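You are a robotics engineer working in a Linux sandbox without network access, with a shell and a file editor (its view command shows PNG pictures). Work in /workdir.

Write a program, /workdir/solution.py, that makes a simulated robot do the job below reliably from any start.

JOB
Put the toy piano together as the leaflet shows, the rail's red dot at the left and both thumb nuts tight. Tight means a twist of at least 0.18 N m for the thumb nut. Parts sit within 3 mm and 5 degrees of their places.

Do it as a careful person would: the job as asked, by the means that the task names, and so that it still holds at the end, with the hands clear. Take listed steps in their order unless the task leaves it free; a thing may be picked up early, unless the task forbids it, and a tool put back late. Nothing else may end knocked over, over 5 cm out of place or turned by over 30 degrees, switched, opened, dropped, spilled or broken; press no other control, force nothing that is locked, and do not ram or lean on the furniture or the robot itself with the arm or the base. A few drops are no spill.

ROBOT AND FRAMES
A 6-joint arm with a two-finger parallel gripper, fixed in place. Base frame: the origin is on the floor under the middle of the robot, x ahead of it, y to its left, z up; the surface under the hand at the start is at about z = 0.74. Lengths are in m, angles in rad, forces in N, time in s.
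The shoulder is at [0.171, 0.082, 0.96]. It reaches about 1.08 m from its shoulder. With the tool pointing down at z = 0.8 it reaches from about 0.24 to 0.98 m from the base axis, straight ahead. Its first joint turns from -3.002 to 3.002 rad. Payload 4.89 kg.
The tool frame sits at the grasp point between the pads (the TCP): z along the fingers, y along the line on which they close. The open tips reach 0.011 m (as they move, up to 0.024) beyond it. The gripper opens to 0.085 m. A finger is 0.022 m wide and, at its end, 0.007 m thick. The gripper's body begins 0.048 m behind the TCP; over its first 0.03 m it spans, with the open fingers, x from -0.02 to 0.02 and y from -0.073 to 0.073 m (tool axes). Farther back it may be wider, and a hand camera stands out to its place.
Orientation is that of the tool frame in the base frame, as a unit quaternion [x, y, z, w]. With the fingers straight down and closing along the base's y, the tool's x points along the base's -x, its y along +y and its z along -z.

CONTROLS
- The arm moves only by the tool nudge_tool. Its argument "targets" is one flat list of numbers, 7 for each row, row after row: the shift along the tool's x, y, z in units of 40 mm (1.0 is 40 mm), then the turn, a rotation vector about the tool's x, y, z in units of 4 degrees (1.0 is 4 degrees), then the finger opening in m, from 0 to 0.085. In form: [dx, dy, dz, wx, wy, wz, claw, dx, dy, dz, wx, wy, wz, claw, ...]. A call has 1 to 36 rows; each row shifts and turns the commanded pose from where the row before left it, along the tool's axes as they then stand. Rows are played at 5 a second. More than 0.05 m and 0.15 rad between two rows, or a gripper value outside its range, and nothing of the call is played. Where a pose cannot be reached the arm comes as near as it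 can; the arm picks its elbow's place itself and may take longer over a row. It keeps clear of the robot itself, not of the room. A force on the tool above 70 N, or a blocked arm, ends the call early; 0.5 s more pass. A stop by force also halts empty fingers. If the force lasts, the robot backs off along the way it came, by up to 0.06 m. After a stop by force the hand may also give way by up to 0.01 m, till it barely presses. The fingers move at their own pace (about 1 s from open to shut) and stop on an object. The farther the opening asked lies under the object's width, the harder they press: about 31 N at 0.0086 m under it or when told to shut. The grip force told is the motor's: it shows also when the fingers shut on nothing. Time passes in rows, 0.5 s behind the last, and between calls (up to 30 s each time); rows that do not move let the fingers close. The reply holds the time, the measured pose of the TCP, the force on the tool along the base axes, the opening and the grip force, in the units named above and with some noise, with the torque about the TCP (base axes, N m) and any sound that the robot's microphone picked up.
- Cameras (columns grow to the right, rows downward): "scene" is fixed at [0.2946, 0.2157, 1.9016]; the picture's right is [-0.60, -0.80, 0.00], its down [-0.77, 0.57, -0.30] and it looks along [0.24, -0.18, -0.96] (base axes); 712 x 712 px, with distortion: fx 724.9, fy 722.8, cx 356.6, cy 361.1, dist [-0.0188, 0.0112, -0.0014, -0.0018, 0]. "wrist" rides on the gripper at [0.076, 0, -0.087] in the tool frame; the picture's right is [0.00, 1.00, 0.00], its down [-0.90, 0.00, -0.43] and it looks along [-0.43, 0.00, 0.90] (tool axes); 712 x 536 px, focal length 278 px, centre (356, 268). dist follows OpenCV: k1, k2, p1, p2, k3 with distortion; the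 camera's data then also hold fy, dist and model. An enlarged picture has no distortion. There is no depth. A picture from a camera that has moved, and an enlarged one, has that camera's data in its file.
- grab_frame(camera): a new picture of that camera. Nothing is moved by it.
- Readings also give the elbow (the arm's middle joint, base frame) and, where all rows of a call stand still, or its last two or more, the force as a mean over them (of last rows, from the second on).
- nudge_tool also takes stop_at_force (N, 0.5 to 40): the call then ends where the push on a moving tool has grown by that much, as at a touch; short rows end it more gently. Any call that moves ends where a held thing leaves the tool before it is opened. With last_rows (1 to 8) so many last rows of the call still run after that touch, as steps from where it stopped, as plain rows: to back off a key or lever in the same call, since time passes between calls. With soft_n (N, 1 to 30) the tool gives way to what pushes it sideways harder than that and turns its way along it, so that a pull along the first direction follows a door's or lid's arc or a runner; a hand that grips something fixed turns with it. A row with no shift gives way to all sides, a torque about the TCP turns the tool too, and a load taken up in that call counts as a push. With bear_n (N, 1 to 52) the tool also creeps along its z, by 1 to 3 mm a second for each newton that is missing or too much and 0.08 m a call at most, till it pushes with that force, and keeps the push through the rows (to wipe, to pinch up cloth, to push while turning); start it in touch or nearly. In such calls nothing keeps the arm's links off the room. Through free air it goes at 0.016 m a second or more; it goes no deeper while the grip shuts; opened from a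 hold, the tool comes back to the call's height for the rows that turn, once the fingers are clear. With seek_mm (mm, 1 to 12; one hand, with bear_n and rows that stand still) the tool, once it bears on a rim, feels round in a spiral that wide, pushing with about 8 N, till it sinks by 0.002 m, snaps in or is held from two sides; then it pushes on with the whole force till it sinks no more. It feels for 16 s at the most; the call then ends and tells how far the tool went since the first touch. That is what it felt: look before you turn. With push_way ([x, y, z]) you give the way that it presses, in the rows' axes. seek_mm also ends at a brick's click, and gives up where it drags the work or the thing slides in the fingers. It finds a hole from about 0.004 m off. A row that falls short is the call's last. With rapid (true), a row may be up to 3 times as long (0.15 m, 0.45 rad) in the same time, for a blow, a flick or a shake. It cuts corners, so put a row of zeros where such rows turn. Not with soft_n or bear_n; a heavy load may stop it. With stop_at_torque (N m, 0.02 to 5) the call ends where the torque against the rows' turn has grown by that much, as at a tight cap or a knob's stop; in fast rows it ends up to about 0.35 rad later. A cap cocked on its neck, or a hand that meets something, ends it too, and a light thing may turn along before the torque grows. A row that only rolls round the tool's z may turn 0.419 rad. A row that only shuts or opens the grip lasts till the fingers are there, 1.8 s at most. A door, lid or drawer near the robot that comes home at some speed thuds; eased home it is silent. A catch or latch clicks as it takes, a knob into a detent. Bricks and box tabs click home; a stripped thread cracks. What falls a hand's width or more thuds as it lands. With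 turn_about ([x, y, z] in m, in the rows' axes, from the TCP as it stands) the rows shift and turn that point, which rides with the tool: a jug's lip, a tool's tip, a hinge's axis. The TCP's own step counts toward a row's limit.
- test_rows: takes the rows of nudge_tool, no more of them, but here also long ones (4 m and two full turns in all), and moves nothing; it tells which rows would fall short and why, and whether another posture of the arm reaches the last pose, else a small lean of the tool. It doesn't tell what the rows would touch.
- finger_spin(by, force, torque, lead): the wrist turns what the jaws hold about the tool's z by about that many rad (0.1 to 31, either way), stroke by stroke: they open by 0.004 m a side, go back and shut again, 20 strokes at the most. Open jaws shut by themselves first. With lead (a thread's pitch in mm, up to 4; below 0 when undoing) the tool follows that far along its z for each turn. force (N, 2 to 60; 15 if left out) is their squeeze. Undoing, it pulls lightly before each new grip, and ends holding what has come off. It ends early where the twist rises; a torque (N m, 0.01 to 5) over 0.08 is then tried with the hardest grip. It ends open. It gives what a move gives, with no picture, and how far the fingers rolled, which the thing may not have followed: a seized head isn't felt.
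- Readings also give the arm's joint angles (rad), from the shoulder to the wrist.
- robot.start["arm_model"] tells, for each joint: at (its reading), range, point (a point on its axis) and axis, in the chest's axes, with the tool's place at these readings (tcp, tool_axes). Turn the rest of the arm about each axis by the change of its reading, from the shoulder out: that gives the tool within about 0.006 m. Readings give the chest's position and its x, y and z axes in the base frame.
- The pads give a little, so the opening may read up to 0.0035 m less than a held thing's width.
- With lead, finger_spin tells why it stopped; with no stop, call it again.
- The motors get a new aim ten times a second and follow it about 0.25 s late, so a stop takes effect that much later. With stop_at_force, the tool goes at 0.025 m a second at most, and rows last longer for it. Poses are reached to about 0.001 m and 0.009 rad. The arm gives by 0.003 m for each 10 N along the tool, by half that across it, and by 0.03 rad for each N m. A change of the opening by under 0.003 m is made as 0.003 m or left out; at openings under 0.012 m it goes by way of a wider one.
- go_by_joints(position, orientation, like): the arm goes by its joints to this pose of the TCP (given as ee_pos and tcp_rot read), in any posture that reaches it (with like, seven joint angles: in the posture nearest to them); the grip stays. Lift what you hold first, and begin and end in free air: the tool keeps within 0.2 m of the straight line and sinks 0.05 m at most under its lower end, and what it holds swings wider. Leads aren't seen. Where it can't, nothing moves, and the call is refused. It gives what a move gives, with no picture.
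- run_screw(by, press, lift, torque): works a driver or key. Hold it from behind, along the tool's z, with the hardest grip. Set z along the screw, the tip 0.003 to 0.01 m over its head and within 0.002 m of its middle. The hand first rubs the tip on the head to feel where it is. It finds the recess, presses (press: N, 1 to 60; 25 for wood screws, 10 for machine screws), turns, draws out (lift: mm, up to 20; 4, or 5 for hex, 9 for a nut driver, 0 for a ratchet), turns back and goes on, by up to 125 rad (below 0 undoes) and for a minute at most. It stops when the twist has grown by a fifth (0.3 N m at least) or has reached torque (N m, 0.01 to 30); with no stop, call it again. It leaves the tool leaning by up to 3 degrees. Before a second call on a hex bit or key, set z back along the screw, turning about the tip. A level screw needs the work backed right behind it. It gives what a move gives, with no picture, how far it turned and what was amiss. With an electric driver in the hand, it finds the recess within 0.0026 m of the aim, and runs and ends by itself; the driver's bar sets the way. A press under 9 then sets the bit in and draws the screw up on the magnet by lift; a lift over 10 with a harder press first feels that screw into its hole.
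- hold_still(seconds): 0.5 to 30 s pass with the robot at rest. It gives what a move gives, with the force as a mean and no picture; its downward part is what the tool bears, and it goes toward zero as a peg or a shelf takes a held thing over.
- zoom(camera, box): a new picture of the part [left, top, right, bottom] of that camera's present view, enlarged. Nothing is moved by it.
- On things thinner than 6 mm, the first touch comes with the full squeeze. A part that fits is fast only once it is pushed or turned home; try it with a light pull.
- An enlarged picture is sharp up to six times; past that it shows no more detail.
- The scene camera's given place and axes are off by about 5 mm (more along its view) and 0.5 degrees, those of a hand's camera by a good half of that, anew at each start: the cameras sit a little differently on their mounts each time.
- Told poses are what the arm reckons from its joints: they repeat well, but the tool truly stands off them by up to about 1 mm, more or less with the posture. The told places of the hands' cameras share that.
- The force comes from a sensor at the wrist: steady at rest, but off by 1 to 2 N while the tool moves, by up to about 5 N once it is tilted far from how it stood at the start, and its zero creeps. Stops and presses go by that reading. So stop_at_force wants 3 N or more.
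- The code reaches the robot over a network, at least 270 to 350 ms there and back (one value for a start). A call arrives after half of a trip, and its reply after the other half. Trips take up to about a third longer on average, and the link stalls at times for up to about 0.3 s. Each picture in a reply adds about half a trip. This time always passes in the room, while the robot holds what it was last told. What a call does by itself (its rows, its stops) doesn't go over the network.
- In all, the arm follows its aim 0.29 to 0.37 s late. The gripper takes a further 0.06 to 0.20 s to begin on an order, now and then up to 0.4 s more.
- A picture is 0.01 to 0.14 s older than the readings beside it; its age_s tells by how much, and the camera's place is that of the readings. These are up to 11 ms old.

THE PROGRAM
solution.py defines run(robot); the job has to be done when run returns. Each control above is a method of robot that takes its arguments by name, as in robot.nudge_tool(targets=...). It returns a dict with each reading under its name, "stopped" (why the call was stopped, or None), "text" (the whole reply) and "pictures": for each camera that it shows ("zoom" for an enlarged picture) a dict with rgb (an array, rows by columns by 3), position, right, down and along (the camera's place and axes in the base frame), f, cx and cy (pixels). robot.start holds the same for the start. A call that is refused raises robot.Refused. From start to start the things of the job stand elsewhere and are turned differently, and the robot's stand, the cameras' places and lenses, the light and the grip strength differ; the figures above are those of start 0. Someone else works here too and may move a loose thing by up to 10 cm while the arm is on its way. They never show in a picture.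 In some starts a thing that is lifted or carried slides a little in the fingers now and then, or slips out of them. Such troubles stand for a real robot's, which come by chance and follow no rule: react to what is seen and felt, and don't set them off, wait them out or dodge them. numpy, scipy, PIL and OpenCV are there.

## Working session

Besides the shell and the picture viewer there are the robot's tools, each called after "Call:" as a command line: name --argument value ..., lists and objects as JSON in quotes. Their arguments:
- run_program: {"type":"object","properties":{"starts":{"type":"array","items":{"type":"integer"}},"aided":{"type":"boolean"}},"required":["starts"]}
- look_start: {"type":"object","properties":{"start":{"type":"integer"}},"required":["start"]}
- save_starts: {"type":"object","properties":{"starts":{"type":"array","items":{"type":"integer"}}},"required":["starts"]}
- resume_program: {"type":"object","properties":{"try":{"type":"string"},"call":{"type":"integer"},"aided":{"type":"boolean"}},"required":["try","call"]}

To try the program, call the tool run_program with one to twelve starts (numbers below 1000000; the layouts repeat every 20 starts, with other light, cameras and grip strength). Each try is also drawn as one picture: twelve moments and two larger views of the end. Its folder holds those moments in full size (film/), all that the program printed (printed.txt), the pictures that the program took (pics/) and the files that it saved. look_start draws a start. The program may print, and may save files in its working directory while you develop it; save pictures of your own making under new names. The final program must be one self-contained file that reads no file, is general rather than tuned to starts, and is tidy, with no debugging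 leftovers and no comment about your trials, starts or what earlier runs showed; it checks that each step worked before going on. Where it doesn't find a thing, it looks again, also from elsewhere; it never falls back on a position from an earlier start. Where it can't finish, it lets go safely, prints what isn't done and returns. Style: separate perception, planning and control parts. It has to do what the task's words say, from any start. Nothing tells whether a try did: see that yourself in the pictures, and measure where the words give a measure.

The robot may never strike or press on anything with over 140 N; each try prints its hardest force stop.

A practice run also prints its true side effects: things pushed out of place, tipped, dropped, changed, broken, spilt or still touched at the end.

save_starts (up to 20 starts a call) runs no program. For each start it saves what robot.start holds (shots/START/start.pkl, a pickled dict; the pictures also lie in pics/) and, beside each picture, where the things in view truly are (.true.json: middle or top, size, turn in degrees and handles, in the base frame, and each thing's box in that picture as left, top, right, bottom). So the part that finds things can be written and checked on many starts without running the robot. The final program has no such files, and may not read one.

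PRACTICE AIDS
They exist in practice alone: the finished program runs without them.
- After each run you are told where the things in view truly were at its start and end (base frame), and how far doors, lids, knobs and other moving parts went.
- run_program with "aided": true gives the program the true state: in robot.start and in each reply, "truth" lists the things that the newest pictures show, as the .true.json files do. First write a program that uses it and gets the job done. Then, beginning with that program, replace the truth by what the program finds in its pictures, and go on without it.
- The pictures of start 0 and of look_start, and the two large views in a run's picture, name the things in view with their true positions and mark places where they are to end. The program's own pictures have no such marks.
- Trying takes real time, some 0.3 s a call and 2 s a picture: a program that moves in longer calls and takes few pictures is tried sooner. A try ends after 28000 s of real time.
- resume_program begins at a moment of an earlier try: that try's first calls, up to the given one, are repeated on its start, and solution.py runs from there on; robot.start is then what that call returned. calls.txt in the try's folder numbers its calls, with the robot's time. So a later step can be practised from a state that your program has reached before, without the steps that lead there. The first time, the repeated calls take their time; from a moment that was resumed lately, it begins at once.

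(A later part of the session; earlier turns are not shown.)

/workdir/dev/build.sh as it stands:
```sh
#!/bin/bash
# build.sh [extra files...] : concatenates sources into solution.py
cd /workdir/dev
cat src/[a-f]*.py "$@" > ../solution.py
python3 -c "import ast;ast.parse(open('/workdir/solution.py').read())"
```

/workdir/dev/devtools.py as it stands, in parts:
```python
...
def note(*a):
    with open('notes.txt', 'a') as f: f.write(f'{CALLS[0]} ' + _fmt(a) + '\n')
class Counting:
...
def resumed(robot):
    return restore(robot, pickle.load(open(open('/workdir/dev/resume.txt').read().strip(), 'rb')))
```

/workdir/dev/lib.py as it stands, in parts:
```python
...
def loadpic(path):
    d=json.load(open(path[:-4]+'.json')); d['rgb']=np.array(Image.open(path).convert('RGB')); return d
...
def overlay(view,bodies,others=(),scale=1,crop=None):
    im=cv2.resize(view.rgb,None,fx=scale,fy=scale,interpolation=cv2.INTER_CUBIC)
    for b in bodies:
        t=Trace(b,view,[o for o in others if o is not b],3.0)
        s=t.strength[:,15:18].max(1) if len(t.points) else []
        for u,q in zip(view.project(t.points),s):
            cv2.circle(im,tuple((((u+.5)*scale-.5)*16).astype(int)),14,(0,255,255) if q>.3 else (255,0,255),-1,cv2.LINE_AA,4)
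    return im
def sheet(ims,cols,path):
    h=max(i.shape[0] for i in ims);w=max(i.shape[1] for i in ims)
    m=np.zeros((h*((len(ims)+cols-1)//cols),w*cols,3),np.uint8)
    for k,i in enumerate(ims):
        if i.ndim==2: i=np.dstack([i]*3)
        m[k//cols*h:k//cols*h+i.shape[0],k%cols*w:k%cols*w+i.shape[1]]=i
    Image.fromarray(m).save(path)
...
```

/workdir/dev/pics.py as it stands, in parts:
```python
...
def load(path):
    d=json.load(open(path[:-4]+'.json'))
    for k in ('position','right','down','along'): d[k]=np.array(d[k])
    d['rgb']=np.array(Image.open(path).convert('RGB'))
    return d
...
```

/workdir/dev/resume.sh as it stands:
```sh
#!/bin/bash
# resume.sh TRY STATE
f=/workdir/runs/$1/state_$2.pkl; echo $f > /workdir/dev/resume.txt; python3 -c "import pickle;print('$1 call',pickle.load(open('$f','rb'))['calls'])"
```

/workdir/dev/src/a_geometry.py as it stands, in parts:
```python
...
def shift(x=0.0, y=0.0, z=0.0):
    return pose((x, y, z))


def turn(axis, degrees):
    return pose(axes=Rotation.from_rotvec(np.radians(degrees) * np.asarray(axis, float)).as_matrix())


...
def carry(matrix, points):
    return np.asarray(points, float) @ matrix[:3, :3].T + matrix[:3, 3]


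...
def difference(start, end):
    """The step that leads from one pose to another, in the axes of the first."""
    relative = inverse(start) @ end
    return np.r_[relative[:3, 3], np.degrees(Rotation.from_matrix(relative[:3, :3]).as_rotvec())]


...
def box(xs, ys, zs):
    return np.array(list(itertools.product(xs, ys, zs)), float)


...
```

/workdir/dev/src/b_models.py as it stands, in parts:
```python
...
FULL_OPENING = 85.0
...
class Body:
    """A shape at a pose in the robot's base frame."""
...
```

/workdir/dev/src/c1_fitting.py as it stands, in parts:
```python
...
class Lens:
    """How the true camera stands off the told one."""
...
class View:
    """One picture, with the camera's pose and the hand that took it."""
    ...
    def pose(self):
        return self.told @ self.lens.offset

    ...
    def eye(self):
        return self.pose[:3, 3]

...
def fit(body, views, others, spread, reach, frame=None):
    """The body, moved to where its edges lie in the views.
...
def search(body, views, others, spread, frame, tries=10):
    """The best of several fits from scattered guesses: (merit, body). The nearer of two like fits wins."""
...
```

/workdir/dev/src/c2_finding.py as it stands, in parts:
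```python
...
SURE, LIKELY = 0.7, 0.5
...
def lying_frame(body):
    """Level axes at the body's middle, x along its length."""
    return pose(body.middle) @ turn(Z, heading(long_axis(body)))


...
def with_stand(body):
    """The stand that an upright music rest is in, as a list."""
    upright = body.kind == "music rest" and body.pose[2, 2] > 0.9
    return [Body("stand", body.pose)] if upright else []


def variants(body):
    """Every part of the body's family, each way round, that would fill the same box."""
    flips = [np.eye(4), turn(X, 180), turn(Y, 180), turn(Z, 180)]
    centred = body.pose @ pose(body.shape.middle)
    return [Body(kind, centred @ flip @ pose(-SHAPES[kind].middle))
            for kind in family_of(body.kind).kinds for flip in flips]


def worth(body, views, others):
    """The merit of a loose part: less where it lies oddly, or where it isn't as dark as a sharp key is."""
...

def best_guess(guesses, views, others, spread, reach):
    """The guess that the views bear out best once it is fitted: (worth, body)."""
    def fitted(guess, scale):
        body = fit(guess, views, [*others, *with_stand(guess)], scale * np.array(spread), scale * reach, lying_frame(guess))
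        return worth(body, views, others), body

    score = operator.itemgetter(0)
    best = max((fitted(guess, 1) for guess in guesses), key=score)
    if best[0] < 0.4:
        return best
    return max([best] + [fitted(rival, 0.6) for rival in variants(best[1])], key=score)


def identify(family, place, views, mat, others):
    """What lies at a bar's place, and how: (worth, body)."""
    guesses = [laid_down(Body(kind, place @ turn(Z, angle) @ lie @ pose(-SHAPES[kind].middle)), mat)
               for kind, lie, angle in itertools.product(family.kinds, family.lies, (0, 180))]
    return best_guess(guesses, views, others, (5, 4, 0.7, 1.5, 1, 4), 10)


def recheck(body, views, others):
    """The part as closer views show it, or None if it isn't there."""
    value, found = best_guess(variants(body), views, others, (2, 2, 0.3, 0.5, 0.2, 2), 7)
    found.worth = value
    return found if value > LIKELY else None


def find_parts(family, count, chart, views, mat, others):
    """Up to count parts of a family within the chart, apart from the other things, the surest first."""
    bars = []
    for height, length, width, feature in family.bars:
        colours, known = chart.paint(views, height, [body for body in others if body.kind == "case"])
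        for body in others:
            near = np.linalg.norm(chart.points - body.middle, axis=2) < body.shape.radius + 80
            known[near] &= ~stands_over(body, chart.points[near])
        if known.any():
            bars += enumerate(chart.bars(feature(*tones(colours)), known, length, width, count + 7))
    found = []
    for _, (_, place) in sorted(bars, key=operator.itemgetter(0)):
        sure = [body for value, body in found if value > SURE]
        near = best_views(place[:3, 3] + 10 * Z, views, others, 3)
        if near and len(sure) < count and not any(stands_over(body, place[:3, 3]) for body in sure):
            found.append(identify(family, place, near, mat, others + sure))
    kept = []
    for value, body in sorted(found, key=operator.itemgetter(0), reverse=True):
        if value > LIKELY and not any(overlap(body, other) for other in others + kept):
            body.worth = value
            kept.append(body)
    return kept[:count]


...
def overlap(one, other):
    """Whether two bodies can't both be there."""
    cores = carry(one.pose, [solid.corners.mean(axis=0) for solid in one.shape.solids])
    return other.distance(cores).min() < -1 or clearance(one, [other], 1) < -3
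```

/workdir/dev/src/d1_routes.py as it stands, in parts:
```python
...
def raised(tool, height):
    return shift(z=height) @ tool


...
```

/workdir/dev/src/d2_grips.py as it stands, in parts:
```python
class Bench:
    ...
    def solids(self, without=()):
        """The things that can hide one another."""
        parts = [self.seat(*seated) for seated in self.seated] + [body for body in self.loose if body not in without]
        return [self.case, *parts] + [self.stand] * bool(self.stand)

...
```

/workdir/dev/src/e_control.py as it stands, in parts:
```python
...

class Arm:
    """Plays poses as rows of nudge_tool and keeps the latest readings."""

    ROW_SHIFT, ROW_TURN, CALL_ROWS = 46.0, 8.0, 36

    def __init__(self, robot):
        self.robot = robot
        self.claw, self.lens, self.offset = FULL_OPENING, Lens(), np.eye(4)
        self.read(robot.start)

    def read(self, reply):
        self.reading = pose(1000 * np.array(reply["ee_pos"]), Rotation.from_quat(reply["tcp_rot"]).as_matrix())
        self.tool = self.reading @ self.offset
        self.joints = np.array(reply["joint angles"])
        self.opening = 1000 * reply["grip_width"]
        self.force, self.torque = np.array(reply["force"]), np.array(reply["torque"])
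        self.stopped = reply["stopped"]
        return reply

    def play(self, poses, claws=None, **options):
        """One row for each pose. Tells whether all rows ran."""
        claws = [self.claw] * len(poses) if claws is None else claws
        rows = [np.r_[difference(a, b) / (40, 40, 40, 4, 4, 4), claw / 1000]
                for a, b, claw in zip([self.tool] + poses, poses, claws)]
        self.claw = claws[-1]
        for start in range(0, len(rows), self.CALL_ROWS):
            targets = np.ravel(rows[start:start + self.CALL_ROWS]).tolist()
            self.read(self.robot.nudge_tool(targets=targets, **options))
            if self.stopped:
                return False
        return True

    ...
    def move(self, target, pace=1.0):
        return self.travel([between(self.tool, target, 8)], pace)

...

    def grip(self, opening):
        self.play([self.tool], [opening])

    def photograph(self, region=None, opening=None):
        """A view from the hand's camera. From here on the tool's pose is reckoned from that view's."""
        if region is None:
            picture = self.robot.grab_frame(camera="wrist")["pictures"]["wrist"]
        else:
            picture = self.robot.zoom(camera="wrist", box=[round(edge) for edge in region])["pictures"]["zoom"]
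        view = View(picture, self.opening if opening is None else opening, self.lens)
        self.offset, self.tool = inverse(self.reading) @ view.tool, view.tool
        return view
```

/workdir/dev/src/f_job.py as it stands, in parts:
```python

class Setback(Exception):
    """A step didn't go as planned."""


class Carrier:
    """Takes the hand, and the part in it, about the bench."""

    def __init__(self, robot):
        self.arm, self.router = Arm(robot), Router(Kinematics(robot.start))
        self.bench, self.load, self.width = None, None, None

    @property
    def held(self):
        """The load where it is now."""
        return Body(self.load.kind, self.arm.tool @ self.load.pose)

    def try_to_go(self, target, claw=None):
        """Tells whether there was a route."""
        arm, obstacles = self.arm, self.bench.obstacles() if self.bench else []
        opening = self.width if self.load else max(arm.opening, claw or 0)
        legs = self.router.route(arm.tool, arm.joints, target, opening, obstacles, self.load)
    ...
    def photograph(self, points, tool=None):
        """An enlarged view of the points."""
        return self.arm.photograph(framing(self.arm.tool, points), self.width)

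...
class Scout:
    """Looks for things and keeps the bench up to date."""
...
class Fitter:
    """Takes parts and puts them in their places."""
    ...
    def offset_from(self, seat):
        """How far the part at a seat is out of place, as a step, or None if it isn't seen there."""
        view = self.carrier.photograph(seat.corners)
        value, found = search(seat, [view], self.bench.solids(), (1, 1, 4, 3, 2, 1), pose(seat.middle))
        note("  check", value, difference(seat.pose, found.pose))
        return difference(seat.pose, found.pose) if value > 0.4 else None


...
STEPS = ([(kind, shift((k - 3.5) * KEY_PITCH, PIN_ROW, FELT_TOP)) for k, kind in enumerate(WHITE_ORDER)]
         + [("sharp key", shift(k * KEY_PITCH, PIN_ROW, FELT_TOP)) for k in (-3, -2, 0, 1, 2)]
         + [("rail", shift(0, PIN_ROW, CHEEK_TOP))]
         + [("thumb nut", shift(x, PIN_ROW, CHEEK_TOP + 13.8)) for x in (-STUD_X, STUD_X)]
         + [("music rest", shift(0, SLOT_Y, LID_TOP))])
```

```bash
cd /workdir; cat runs/017_start0/notes.txt | tail -32; tail -5 runs/017_start0/texts.txt | cut -c1-900; tail -22 runs/017_start0/trace.txt | cut -c1-220 | head -8; cat runs/017_start0/printed.txt | tail -5
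```

```text
45   held 0.92 [0.18 -0.01 0.07 0.08 -0.08 -0.04] [0.0 -0.6 4.3]
45   case 0.68 [0.37 -0.29 -0.07 0.00 -0.00 0.02]
46    STOP stopped in row 3: the force on the tool changed by as much as was asked; the commanded pose now lies on the row's line, as far along as the tool got
56   aim False 10 [0.3 0.8 29.5 0.3 0.1 29.4]
57   low True [-0.1 -0.5 16.6 -0.1 0.2 17.7] [-0.3 0.2 -2.2] [0.06 -0.03 0.01]
60   check 0.92 [-0.1 -0.7 1.2 0.4 -0.2 0.0]
62 seen thumb nut 0.86 [0.2 -0.3 0.0 -0.0 0.0 179.3]
65 take [-0.1 0.0 -0.5 0.0 -0.0 -0.0] 0.30 [-0.30 0.40 0.20]
68   held 0.72 [0.16 -0.01 0.02 -0.01 -0.07 0.00] [-0.6 0.0 0.3]
68   case 0.16 [-0.9 0.3 0.0 0.0 0.0 -0.1]
70    STOP stopped in row 9: the force on the tool changed by as much as was asked; the commanded pose now lies on the row's line, as far along as the tool got
70 low False [0.0 0.1 7.3 0.2 -0.1 0.0] [-0.6 0.2 0.2]
70 STATE nutlow
71 roll [-0.30 -0.10 -0.20] [0.02 -0.04 0.01]
74 shut 25.30 [-0.6 1.1 0.2] [0.01 -0.04 0.00]
75 roll 25.30 [-0.7 -0.2 0.3] [-0.02 -0.10 0.05] [-0.1 -0.4 0.0 0.0 0.0 15.1]
78 shut 25.30 [0.10 0.40 0.20] [-0.02 0.03 0.01]
79 roll 25.30 [-0.4 -0.7 0.2] [-0.04 -0.03 0.04] [-0.1 -0.5 0.0 0.0 0.0 14.9]
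82 shut 25.30 [0.7 -2.6 0.3] [-0.05 -0.01 0.00]
83 roll 25.30 [2.0 -2.4 0.5] [-0.01 -0.05 0.03] [-0.4 -0.5 0.7 0.1 0.0 15.3]
86 shut 25.30 [-0.6 2.2 0.5] [0.04 -0.01 0.01]
87 roll 25.30 [0.10 -0.30 0.30] [-0.01 0.01 0.00] [-0.1 -0.3 0.1 0.1 -0.2 15.2]
90 shut 25.30 [-0.6 2.4 0.1] [0.07 0.01 0.01]
91 roll 25.30 [-0.7 -0.3 2.1] [-0.02 -0.03 0.03] [-0.3 -0.4 -0.7 -0.1 0.0 14.8]
94 shut 25.30 [1.9 -0.7 0.2] [-0.05 -0.06 0.00]
95 roll 25.30 [-0.1 -2.1 -2.1] [-0.06 0.02 -0.03] [-0.4 -0.1 0.6 0.0 0.0 15.0]
98 shut 25.30 [-0.7 1.8 0.5] [0.00 -0.09 0.01]
99 roll 25.30 [0.0 0.3 -2.4] [-0.06 -0.07 0.00] [0.4 -0.3 0.5 -0.1 0.0 15.2]
102 shut 25.30 [-0.8 2.2 0.3] [0.10 -0.03 0.02]
103 roll 25.30 [-3.7 2.3 3.2] [0.04 -0.01 0.02] [0.3 -0.1 -0.2 0.1 0.1 15.0]
106 strokes: 1 [-1.2 -0.5 0.6 0.1 0.0 12.9]
108   check 0.80 [-0.4 -0.7 1.2 0.8 0.5 0.4]
joint angles: [0.0, 0.401, 0.0, 1.801, 2.204, 1.574, 0.222]
elbow: [0.226, 0.0071, 1.351]
joints allow a turn about the tool's z of: [2.793, -3.142]
chest position: [-0.0001, -0.0002, 0.9602]
chest axes: [[1.0, 0.0, 0.0], [0.0, 1.0, 0.0], [0.0, 0.0, 1.0]]
86 nudge_tool 1 [0.00 0.00 0.00] [0.00 0.00 0.00] 16.00 -> [643.0 133.2 833.5] 25.30 [-0.6 2.2 0.5] [0.04 -0.01 0.01] None{}
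87 nudge_tool 2 [0.23 -0.22 -0.10] [0.3 -0.4 29.9] 16.00 -> [642.7 132.6 833.5] 25.30 [0.10 -0.30 0.30] [-0.01 0.01 0.00] None{'stop_at_torque': 0.2}
88 nudge_tool 1 [0.00 0.00 0.00] [0.00 0.00 0.00] 31.00 -> [642.7 132.6 833.4] 31.50 [0.30 0.40 0.20] [-0.06 0.04 0.00] None{}
89 nudge_tool 2 [0.21 0.26 -0.20] [-0.0 0.2 -30.2] 31.00 -> [643.1 132.6 834.2] 31.50 [0.00 0.10 -0.40] [0.01 0.01 -0.01] None{}
90 nudge_tool 1 [0.00 0.00 0.00] [0.00 0.00 0.00] 16.00 -> [643.0 133.2 834.4] 25.30 [-0.6 2.4 0.1] [0.07 0.01 0.01] None{}
91 nudge_tool 2 [0.2 -0.2 0.8] [-0.3 -0.1 29.8] 16.00 -> [642.9 132.5 834.3] 25.30 [-0.7 -0.3 2.1] [-0.02 -0.03 0.03] None{'stop_at_torque': 0.2}
92 nudge_tool 1 [0.00 0.00 0.00] [0.00 0.00 0.00] 31.00 -> [642.9 132.5 833.2] 31.50 [-0.10 0.50 0.00] [-0.06 0.00 0.00] None{}
93 nudge_tool 2 [0.43 0.31 -0.40] [0.1 -0.0 -29.8] 31.00 -> [641.9 133.0 833.0] 31.50 [0.10 0.30 0.20] [-0.01 0.03 0.00] None{}
```

```bash
cd /workdir; cat > dev/x3.py <<'EOF'

def run(robot):
    robot = Counting(robot)
    c = resumed(robot); s = Scout(c); f = Fitter(c); arm = c.arm; bench = c.bench
    kind, place = STEPS[14]
    T = arm.tool.copy(); lo, hi = -20, 40
    arm.play([T @ turn(Z, a) for a in (20, 40)])
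    def height():
        back = arm.tool.copy()
        view = c.photograph(carry(bench.case.pose @ place, box((-20, 20), (-20, 20), (0, 25))))
        seat = bench.seat(kind, raised(place, 3))
        v, b = search(seat, [view], bench.solids(), (.5, .5, 3, .5, .5, 8), pose(seat.middle))
        note('nut', v, difference(bench.case.pose @ place, b.pose))
    down = 0
    for n in range(14):
        rows, claws = [], []
        A = T @ shift(z=down)
        rows += [arm.tool, A @ turn(Z, hi)]; claws += [32, 32]
        for k in range(4):
            if k: rows += [A @ turn(Z, hi)]; claws += [32]
            rows += [A @ turn(Z, a) for a in (20, 0, -20, -20, 0, 20, 40)]; claws += [32] * 3 + [22] * 4
        ok = arm.play(rows, claws, stop_at_torque=0.12)
        note('call', n, robot.last['time'], difference(T, arm.tool), arm.opening, arm.force, arm.torque * 100, robot.last['finger_force'])
        down = min(down + 0.6, 7)
        if not ok: break
        if n % 2: height()
    r = robot.hold_still(seconds=1); arm.read(r); note('still', arm.torque * 100, arm.force)
    A = T @ shift(z=down)
    for n in range(4):
        arm.grip(32); a = difference(A, arm.tool)[5]
        arm.play([A @ turn(Z, x) for x in np.linspace(a, -20, 10)])
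        r = robot.finger_spin(by=0.9, lead=1.0, torque=0.25); arm.read(r); arm.claw = arm.opening; note(r['text'].split('\n')[-1], difference(T, arm.tool), r['time'])
        if n == 1 : break
    height()
    arm.move(arm.tool @ shift(z=-45), 0.4); f.offset_from(c.bench.seat(kind, raised(place, 1)))
EOF
dev/build.sh devtools.py x3.py; dev/resume.sh 017_start0 nutlow
```

```text
017_start0 call 70
```

Call:
resume_program --try "017_start0" --call 70

```text
start 0: the program ran to its end; ended at 317 s after 25 calls; force stops 0; side effects: none; picture: runs/018_start0/film.png
truly, at the start (base frame, m): toy piano case middle [0.629, 0.025, 0.819], turned -90.0 degrees; right-notched piano key middle [0.565, -0.194, 0.757], turned -88.0 degrees; twin-notched piano key middle [0.563, 0.19, 0.757], turned -92.0 degrees; left-notched piano key middle [0.562, 0.348, 0.757], turned -88.0 degrees; right-notched piano key middle [0.563, 0.243, 0.757], turned -92.0 degrees; twin-notched piano key middle [0.566, -0.3, 0.757], turned -88.0 degrees; twin-notched piano key middle [0.562, 0.296, 0.757], turned -92.0 degrees; left-notched piano key middle [0.565, -0.141, 0.757], turned -88.0 degrees; plain piano key middle [0.565, -0.246, 0.757], turned -92.0 degrees; sharp piano key middle [0.395, 0.413, 0.754], turned 124.0 degrees; sharp piano key middle [0.588, 0.41, 0.763], turned 94.0 degrees; sharp piano key middle [0.562, 0.471, 0.763], turned -89.0 degrees; sharp piano key middle [0.389, -0.266, 0.754], turned -145.0 degrees; sharp piano key middle [0.531, -0.4, 0.763], turned -77.0 degrees; key rail middle [0.689, -0.303, 0.756], turned -84.0 degrees; music rest middle [0.678, 0.265, 0.787], turned -90.0 degrees
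truly, at the end (base frame, m): toy piano case middle [0.629, 0.026, 0.819], turned -90.0 degrees; right-notched piano key middle [0.565, -0.194, 0.757], turned -88.0 degrees; twin-notched piano key middle [0.563, 0.19, 0.757], turned -92.0 degrees; left-notched piano key middle [0.562, 0.348, 0.757], turned -88.0 degrees; right-notched piano key middle [0.563, 0.243, 0.757], turned -92.0 degrees; twin-notched piano key middle [0.566, -0.3, 0.757], turned -88.0 degrees; twin-notched piano key middle [0.563, 0.296, 0.757], turned -92.0 degrees; plain piano key middle [0.565, -0.246, 0.757], turned -92.0 degrees; sharp piano key middle [0.395, 0.413, 0.754], turned 124.0 degrees; sharp piano key middle [0.588, 0.411, 0.763], turned 94.0 degrees; sharp piano key middle [0.562, 0.471, 0.763], turned -89.0 degrees; sharp piano key middle [0.389, -0.266, 0.754], turned -145.0 degrees; sharp piano key middle [0.531, -0.4, 0.763], turned -77.0 degrees; key rail middle [0.642, 0.026, 0.79], turned -90.0 degrees; music rest middle [0.678, 0.265, 0.787], turned -90.0 degrees; thumb nut middle [0.642, 0.133, 0.804], turned -65.0 degrees
```

```bash
cd /workdir; cat runs/018_start0/notes.txt; ls runs/018_start0 runs/018_start0/pics | head -40; grep -A14 "^9[0-3] " runs/018_start0/texts.txt | grep -v "^joint\|^elbow\|^chest" | tail -40 | cut -c1-400
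```

```text
72 call 0 167.60 [0.2 -0.4 0.8 -0.2 0.2 40.2] 26.00 [-0.50 0.00 0.30] [-5.0 -4.0 4.0] 17.40
73 call 1 179.20 [-0.3 -0.6 0.6 0.3 -0.1 40.0] 25.50 [-2.6 -3.0 0.7] [0.0 -3.0 2.0] 16.90
74 nut 0.78 [-0.1 -0.6 5.1 0.5 0.2 -9.3]
75 call 2 193.10 [0.3 0.1 1.3 -0.1 0.1 40.0] 25.30 [-3.0 -2.6 0.5] [-5.0 -9.0 3.0] 17.50
76 call 3 204.90 [-0.4 -0.4 1.7 0.1 -0.3 40.4] 26.00 [0.3 -3.4 0.5] [-5.0 -10.0 2.0] 18.40
77 nut 0.80 [-0.6 -0.2 3.5 0.5 -0.1 0.2]
78 call 4 217.40 [-0.3 -0.2 2.1 -0.1 0.3 39.6] 25.30 [-0.4 -4.5 0.1] [-10.0 -8.0 5.0] 18.20
79 call 5 229.60 [0.4 0.5 3.8 0.0 -0.3 39.9] 26.00 [0.1 -3.9 -0.4] [-16.0 -6.0 4.0] 17.40
80 nut 0.83 [-0.7 -0.5 2.7 0.6 0.4 1.8]
81 call 6 242.10 [-0.0 -0.1 3.0 -0.0 0.2 40.1] 25.50 [-0.2 -4.0 -0.2] [-10.0 -1.0 4.0] 17.50
82 call 7 254.70 [0.5 0.4 4.0 -0.1 -0.2 40.0] 26.00 [-2.2 -2.8 0.3] [-1.0 3.0 3.0] 17.60
83 nut 0.77 [-0.2 0.2 -0.2 0.0 -0.6 5.1]
84 call 8 268.00 [0.0 0.2 4.7 -0.2 0.6 39.8] 26.00 [-3.7 1.2 0.0] [4.0 0.0 3.0] 17.40
85    STOP stopped in row 23: the torque grew by the amount asked; the commanded pose is now the measured one
85 call 9 277.60 [0.4 0.4 5.7 0.0 -0.1 -17.4] 25.30 [0.3 0.9 0.1] [4.0 3.0 -14.0] 17.50
86 still [9.0 5.0 -8.0] [0.8 0.1 -0.3]
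89    STOP the twist at the wrist rose to the torque asked for
89 stopped: the twist at the wrist rose to the torque asked for [0.1 0.5 5.5 0.0 0.1 -10.5] 296.80
92    STOP the twist at the wrist rose to the torque asked for
92 stopped: the twist at the wrist rose to the torque asked for [-0.3 0.4 6.3 0.0 0.1 -8.5] 313.60
93 nut 0.79 [-0.5 -0.6 0.3 0.3 0.3 8.7]
95   check 0.76 [-0.2 -0.7 -0.1 0.0 0.2 0.2]
runs/018_start0:
calls.txt
film
film.png
notes.txt
pics
printed.txt
solution.py
texts.txt
trace.txt

runs/018_start0/pics:
095_zoom.json
095_zoom.png
100_zoom.json
100_zoom.png
105_zoom.json
105_zoom.png
109_zoom.json
109_zoom.png
123_zoom.json
123_zoom.png
125_zoom.json
125_zoom.png
90 time: 298.1
ee_pos: [0.6434, 0.1337, 0.8285]
tcp_rot: [-0.093, 0.996, -0.002, 0.001]
force: [0.2, 0.1, 0.0]
mean force: [0.14, 0.16, 0.06]
torque: [-0.03, 0.04, 0.0]
grip_width: 0.0324
finger_force: 0.0
91 time: 301.0
ee_pos: [0.644, 0.1332, 0.8276]
tcp_rot: [-0.174, 0.985, -0.002, 0.001]
force: [0.3, 0.0, 0.1]
torque: [0.01, 0.03, 0.01]
grip_width: 0.0324
finger_force: 0.1
92 time: 313.6
ee_pos: [0.6438, 0.1335, 0.8277]
tcp_rot: [-0.075, 0.997, -0.002, 0.001]
force: [-0.2, 0.3, -0.1]
mean force: [-0.02, 0.08, -0.05]
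torque: [-0.03, -0.05, 0.02]
grip_width: 0.0396
finger_force: 0.1
fingers rolled: 0.122
strokes: 2
stopped: the twist at the wrist rose to the torque asked for
```

```bash
cd /workdir; grep -il "sound\|crack\|click" runs/*/texts.txt; grep -h -i "sound" runs/*/texts.txt | sort | uniq -c; grep -A16 "^89 " runs/018_start0/texts.txt | grep "rolled\|strokes"; ls runs/017_start0/pics | tail -8; cat > /tmp/t13.py <<'EOF'
exec(open('/workdir/dev/lib.py').read())
s=pickle.load(open('/workdir/runs/017_start0/state_nutlow.pkl','rb')); lens=Lens(); lens.offset=s['lens']
case=Body('case',s['case'][1]); rail=Body('rail',case.pose@STEPS[13][1])
fs=sorted(glob.glob('/workdir/runs/017_start0/pics/*zoom.png'))
v=View(loadpic(fs[-2]),25.2,lens); v2=View(loadpic('/workdir/runs/018_start0/pics/123_zoom.png'),39,lens)
sheet([overlay(v,[case,rail],[case,rail]),overlay(v2,[case,rail],[case,rail])],2,'/tmp/a.png')
EOF
python3 /tmp/t13.py
```

```text
fingers rolled: 0.017
strokes: 2
075_zoom.json
075_zoom.png
078_zoom.json
078_zoom.png
085_zoom.json
085_zoom.png
132_zoom.json
132_zoom.png
```

View /tmp/a.png

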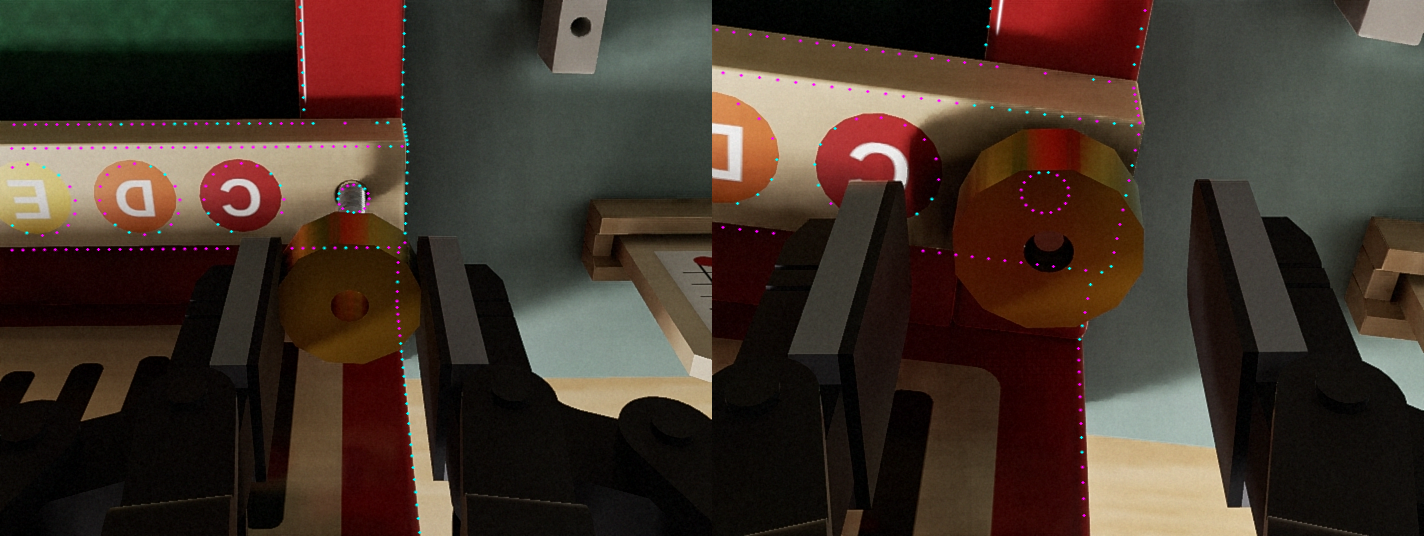

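```bash
cd /workdir; cp -r dev/src backup/src_03; python3 - <<'EOF'
import re
p='/workdir/dev/src/e_control.py'; s=open(p).read()
s=s.replace('''class Arm:
    """Plays poses as rows of nudge_tool and keeps the latest readings."""

    ROW_SHIFT, ROW_TURN, CALL_ROWS = 46.0, 8.0, 36

    def __init__(self, robot):
        self.robot = robot
        self.claw, self.lens, self.offset = FULL_OPENING, Lens(), np.eye(4)
        self.read(robot.start)
''','''class Setback(Exception):
    """A step didn't go as planned."""


class Arm:
    """Plays poses as rows of nudge_tool and keeps the latest readings."""

    ROW_SHIFT, ROW_TURN, ROW_ROLL, CALL_ROWS = 46.0, 8.0, 22.0, 36

    def __init__(self, robot):
        self.robot = robot
        self.claw, self.hold, self.lens, self.offset = FULL_OPENING, None, Lens(), np.eye(4)
        self.read(robot.start)

    def call(self, control, **arguments):
        try:
            return getattr(self.robot, control)(**arguments)
        except self.robot.Refused as refusal:
            raise Setback(f"{control} was refused: {refusal}") from refusal
''')
s=s.replace('''        self.stopped = reply["stopped"]
        return reply
''','''        self.stopped = reply["stopped"]
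        if self.hold is not None and self.opening < self.hold - 2:
            self.hold = None
            raise Setback("the part slipped out of the fingers")
''')
s=s.replace("self.read(self.robot.nudge_tool(targets=targets, **options))",'self.read(self.call("nudge_tool", targets=targets, **options))')
s=s.replace('''    def grip(self, opening):
        self.play([self.tool], [opening])
''','''    def grip(self, opening):
        self.hold = None
        self.play([self.tool], [np.clip(opening, 0, FULL_OPENING)])

    def grasp(self, width):
        """Squeezes a thing of that width. Tells whether the fingers stopped on it."""
        self.grip(width - 9)
        self.hold = self.opening if width - 4.5 < self.opening < width + 2 else None
        return self.hold is not None

    def strokes(self, count, sweep, shut, wide, torque):
        """Rolls forward with the fingers shut and back with them wide, count times, or till the twist reaches torque."""
        angles = np.linspace(0, sweep, int(sweep / self.ROW_ROLL) + 2)
        stroke = [(angle, shut) for angle in angles] + [(angle, wide) for angle in angles[::-1]]
        angles, claws = zip(*(stroke * count)[:-len(angles)])
        return self.play([self.tool @ turn(Z, angle) for angle in angles], claws, stop_at_torque=torque)

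    def tighten(self, sweep, pitch, torque):
        """One stroke that ends with open fingers. Tells whether the twist rose to torque."""
        self.read(self.call("finger_spin", by=float(np.radians(sweep)), lead=pitch, torque=torque))
        self.claw = self.opening
        return "torque asked" in (self.stopped or "")
''')
s=s.replace('self.robot.grab_frame(camera="wrist")','self.call("grab_frame", camera="wrist")').replace('self.robot.zoom(camera="wrist", box','self.call("zoom", camera="wrist", box')
open(p,'w').write(s)

p='/workdir/dev/src/c2_finding.py'; s=open(p).read()
old=s[s.index('def best_guess('):s.index('def identify(')]
s=s.replace(old,'''def best_guess(guesses, views, others, spread, reach, belief=None):
    """The guess that the views bear out best once it is fitted. In doubt, one that agrees with the belief wins."""
    def fitted(guess, scale):
        body = fit(guess, views, [*others, *with_stand(guess)], scale * np.array(spread), scale * reach, lying_frame(guess))
        body.worth = worth(body, views, others)
        return body

    def score(body):
        return body.worth + 0.04 * (belief is not None and agree(body, belief, 25))

    best = max((fitted(guess, 1) for guess in guesses), key=score)
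    return best if best.worth < 0.4 else max([best] + [fitted(rival, 0.6) for rival in variants(best)], key=score)


def agree(one, other, tolerance):
    """Whether two bodies are the same part in the same pose, within tolerance in mm and degrees."""
    return one.kind == other.kind and np.abs(difference(one.pose, other.pose)).max() < tolerance


''')
s=s.replace('''"""What lies at a bar's place, and how: (worth, body)."""''','''"""What lies at a bar's place, and how."""''')
s=s.replace('''    value, found = best_guess(variants(body), views, others, (2, 2, 0.3, 0.5, 0.2, 2), 7)
    found.worth = value
    return found if value > LIKELY else None''','''    found = best_guess(variants(body), views, others, (2, 2, 0.3, 0.5, 0.2, 2), 7, body)
    return found if found.worth > LIKELY else None''')
s=s.replace("sure = [body for value, body in found if value > SURE]","sure = [body for body in found if body.worth > SURE]")
s=s.replace('''    for value, body in sorted(found, key=operator.itemgetter(0), reverse=True):
        if value > LIKELY and not any(overlap(body, other) for other in others + kept):
            body.worth = value
            kept.append(body)''','''    for body in sorted(found, key=operator.attrgetter("worth"), reverse=True):
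        if body.worth > LIKELY and not any(overlap(body, other) for other in others + kept):
            kept.append(body)''')
open(p,'w').write(s)
EOF
cat /tmp/t7.py /tmp/r7.sh; cat /tmp/t10.py
```

```text
exec(open('/workdir/dev/lib.py').read())
exec(os.environ.get('PRE',''))
for k in map(int,sys.argv[1:]):
    case,views=survey_data(k); t=time.time()
    mat=find_mat(views,case); print('==',k,end='')
    ch=Chart(case.pose,(-580,580),(-340,170),1.5); others=[case]; ws=[]; used=[]
    for fam in FAMILIES:
        found=find_parts(fam,fam.count,ch,views,mat,others)
        if len(found)<fam.count: print('   MISSING',fam.kinds[0])
        ws.append('%.2f'%min([b.worth for b in found]+[1]))
        for b in found:
            T=min(truth(k),key=lambda t:np.linalg.norm(np.array(t['centre'])*1000-b.middle)); d=b.middle-np.array(T['centre'])*1000
            ok=np.abs(d).max()<2.5 and T['name'][:5].replace('key r','rail')==b.kind[:5] and abs(wrapped(heading(b.pose[:3,0])-T['yaw']))<3 or b.kind=='thumb nut' and b.pose[2,2]>.99
            if not ok: print('  %.2f %-18s'%(b.worth,b.kind),carry(inverse(case.pose),b.middle).round(),'up',b.pose[2,:3].round(2),*((T['name'][:8],d.round(1),round(wrapped(heading(b.pose[:3,0])-T['yaw'])),T['tilt']) if np.linalg.norm(d)<15 else ()))
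        others+=found
    print('  ',*ws,round(time.time()-t),'s')
export OMP_NUM_THREADS=1 OPENBLAS_NUM_THREADS=1; (python3 /tmp/t7.py 127 128 135 136 > /tmp/o1 2>&1 &  python3 /tmp/t7.py 109 125 132 102 0 >/tmp/o2 2>&1; wait); cat /tmp/o1 /tmp/o2 | cut -c1-130
exec(open('/workdir/dev/lib.py').read())
for k in map(int,sys.argv[1:]):
    case,views=survey_data(k); mat=find_mat(views,case); f=f'/tmp/bench{k}.pkl'
    bench=Bench(case); bench.mat=mat
    if not os.path.exists(f):
        ch=Chart(case.pose,(-580,580),(-340,170),1.5)
        for fam in FAMILIES: bench.loose+=find_parts(fam,fam.count,ch,views,mat,bench.solids())
        pickle.dump([(b.kind,b.pose) for b in bench.loose],open(f,'wb'))
    bench.loose=[Body(*a) for a in pickle.load(open(f,'rb'))]
    bench.stand=with_stand(bench.loose[-1])[0]
    kin=Kinematics(pickle.load(open(f'/workdir/shots/{k%20}/start.pkl','rb'))); pl=Planner(Router(kin),bench); print('==',k,len(bench.loose))
    seats={'rail':shift(0,13,34),'thumb nut':shift(-107,13,60),'music rest':shift(0,SLOT_Y,128),'sharp key':shift(0,13,16)}
    for b in bench.loose:
        t=time.time(); seat=bench.seat(b.kind,seats.get(b.kind,shift(-82.25,13,16))); obs=bench.obstacles(without=[b]); p=None
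        for rolls,way in itertools.product(([0],[9,-9]),(pl.straight_to,pl.by_way_of_table)):
            p=way(seat,b,obs,rolls)
            if p: break
        if not p or p.spot or rolls!=[0] or p.opening<p.grip.width+17 or time.time()-t>1:
            print(b.kind,carry(inverse(case.pose),b.middle).round(),rolls,p and (p.opening,p.grip.width,carry(p.grip.tool,(0,0,tip_reach(p.grip.width))).round(1),p.grip.tool[:3,2],p.spot and (p.spot.pose[2,:3],carry(inverse(case.pose),p.spot.middle).round())),round(time.time()-t,1))
```

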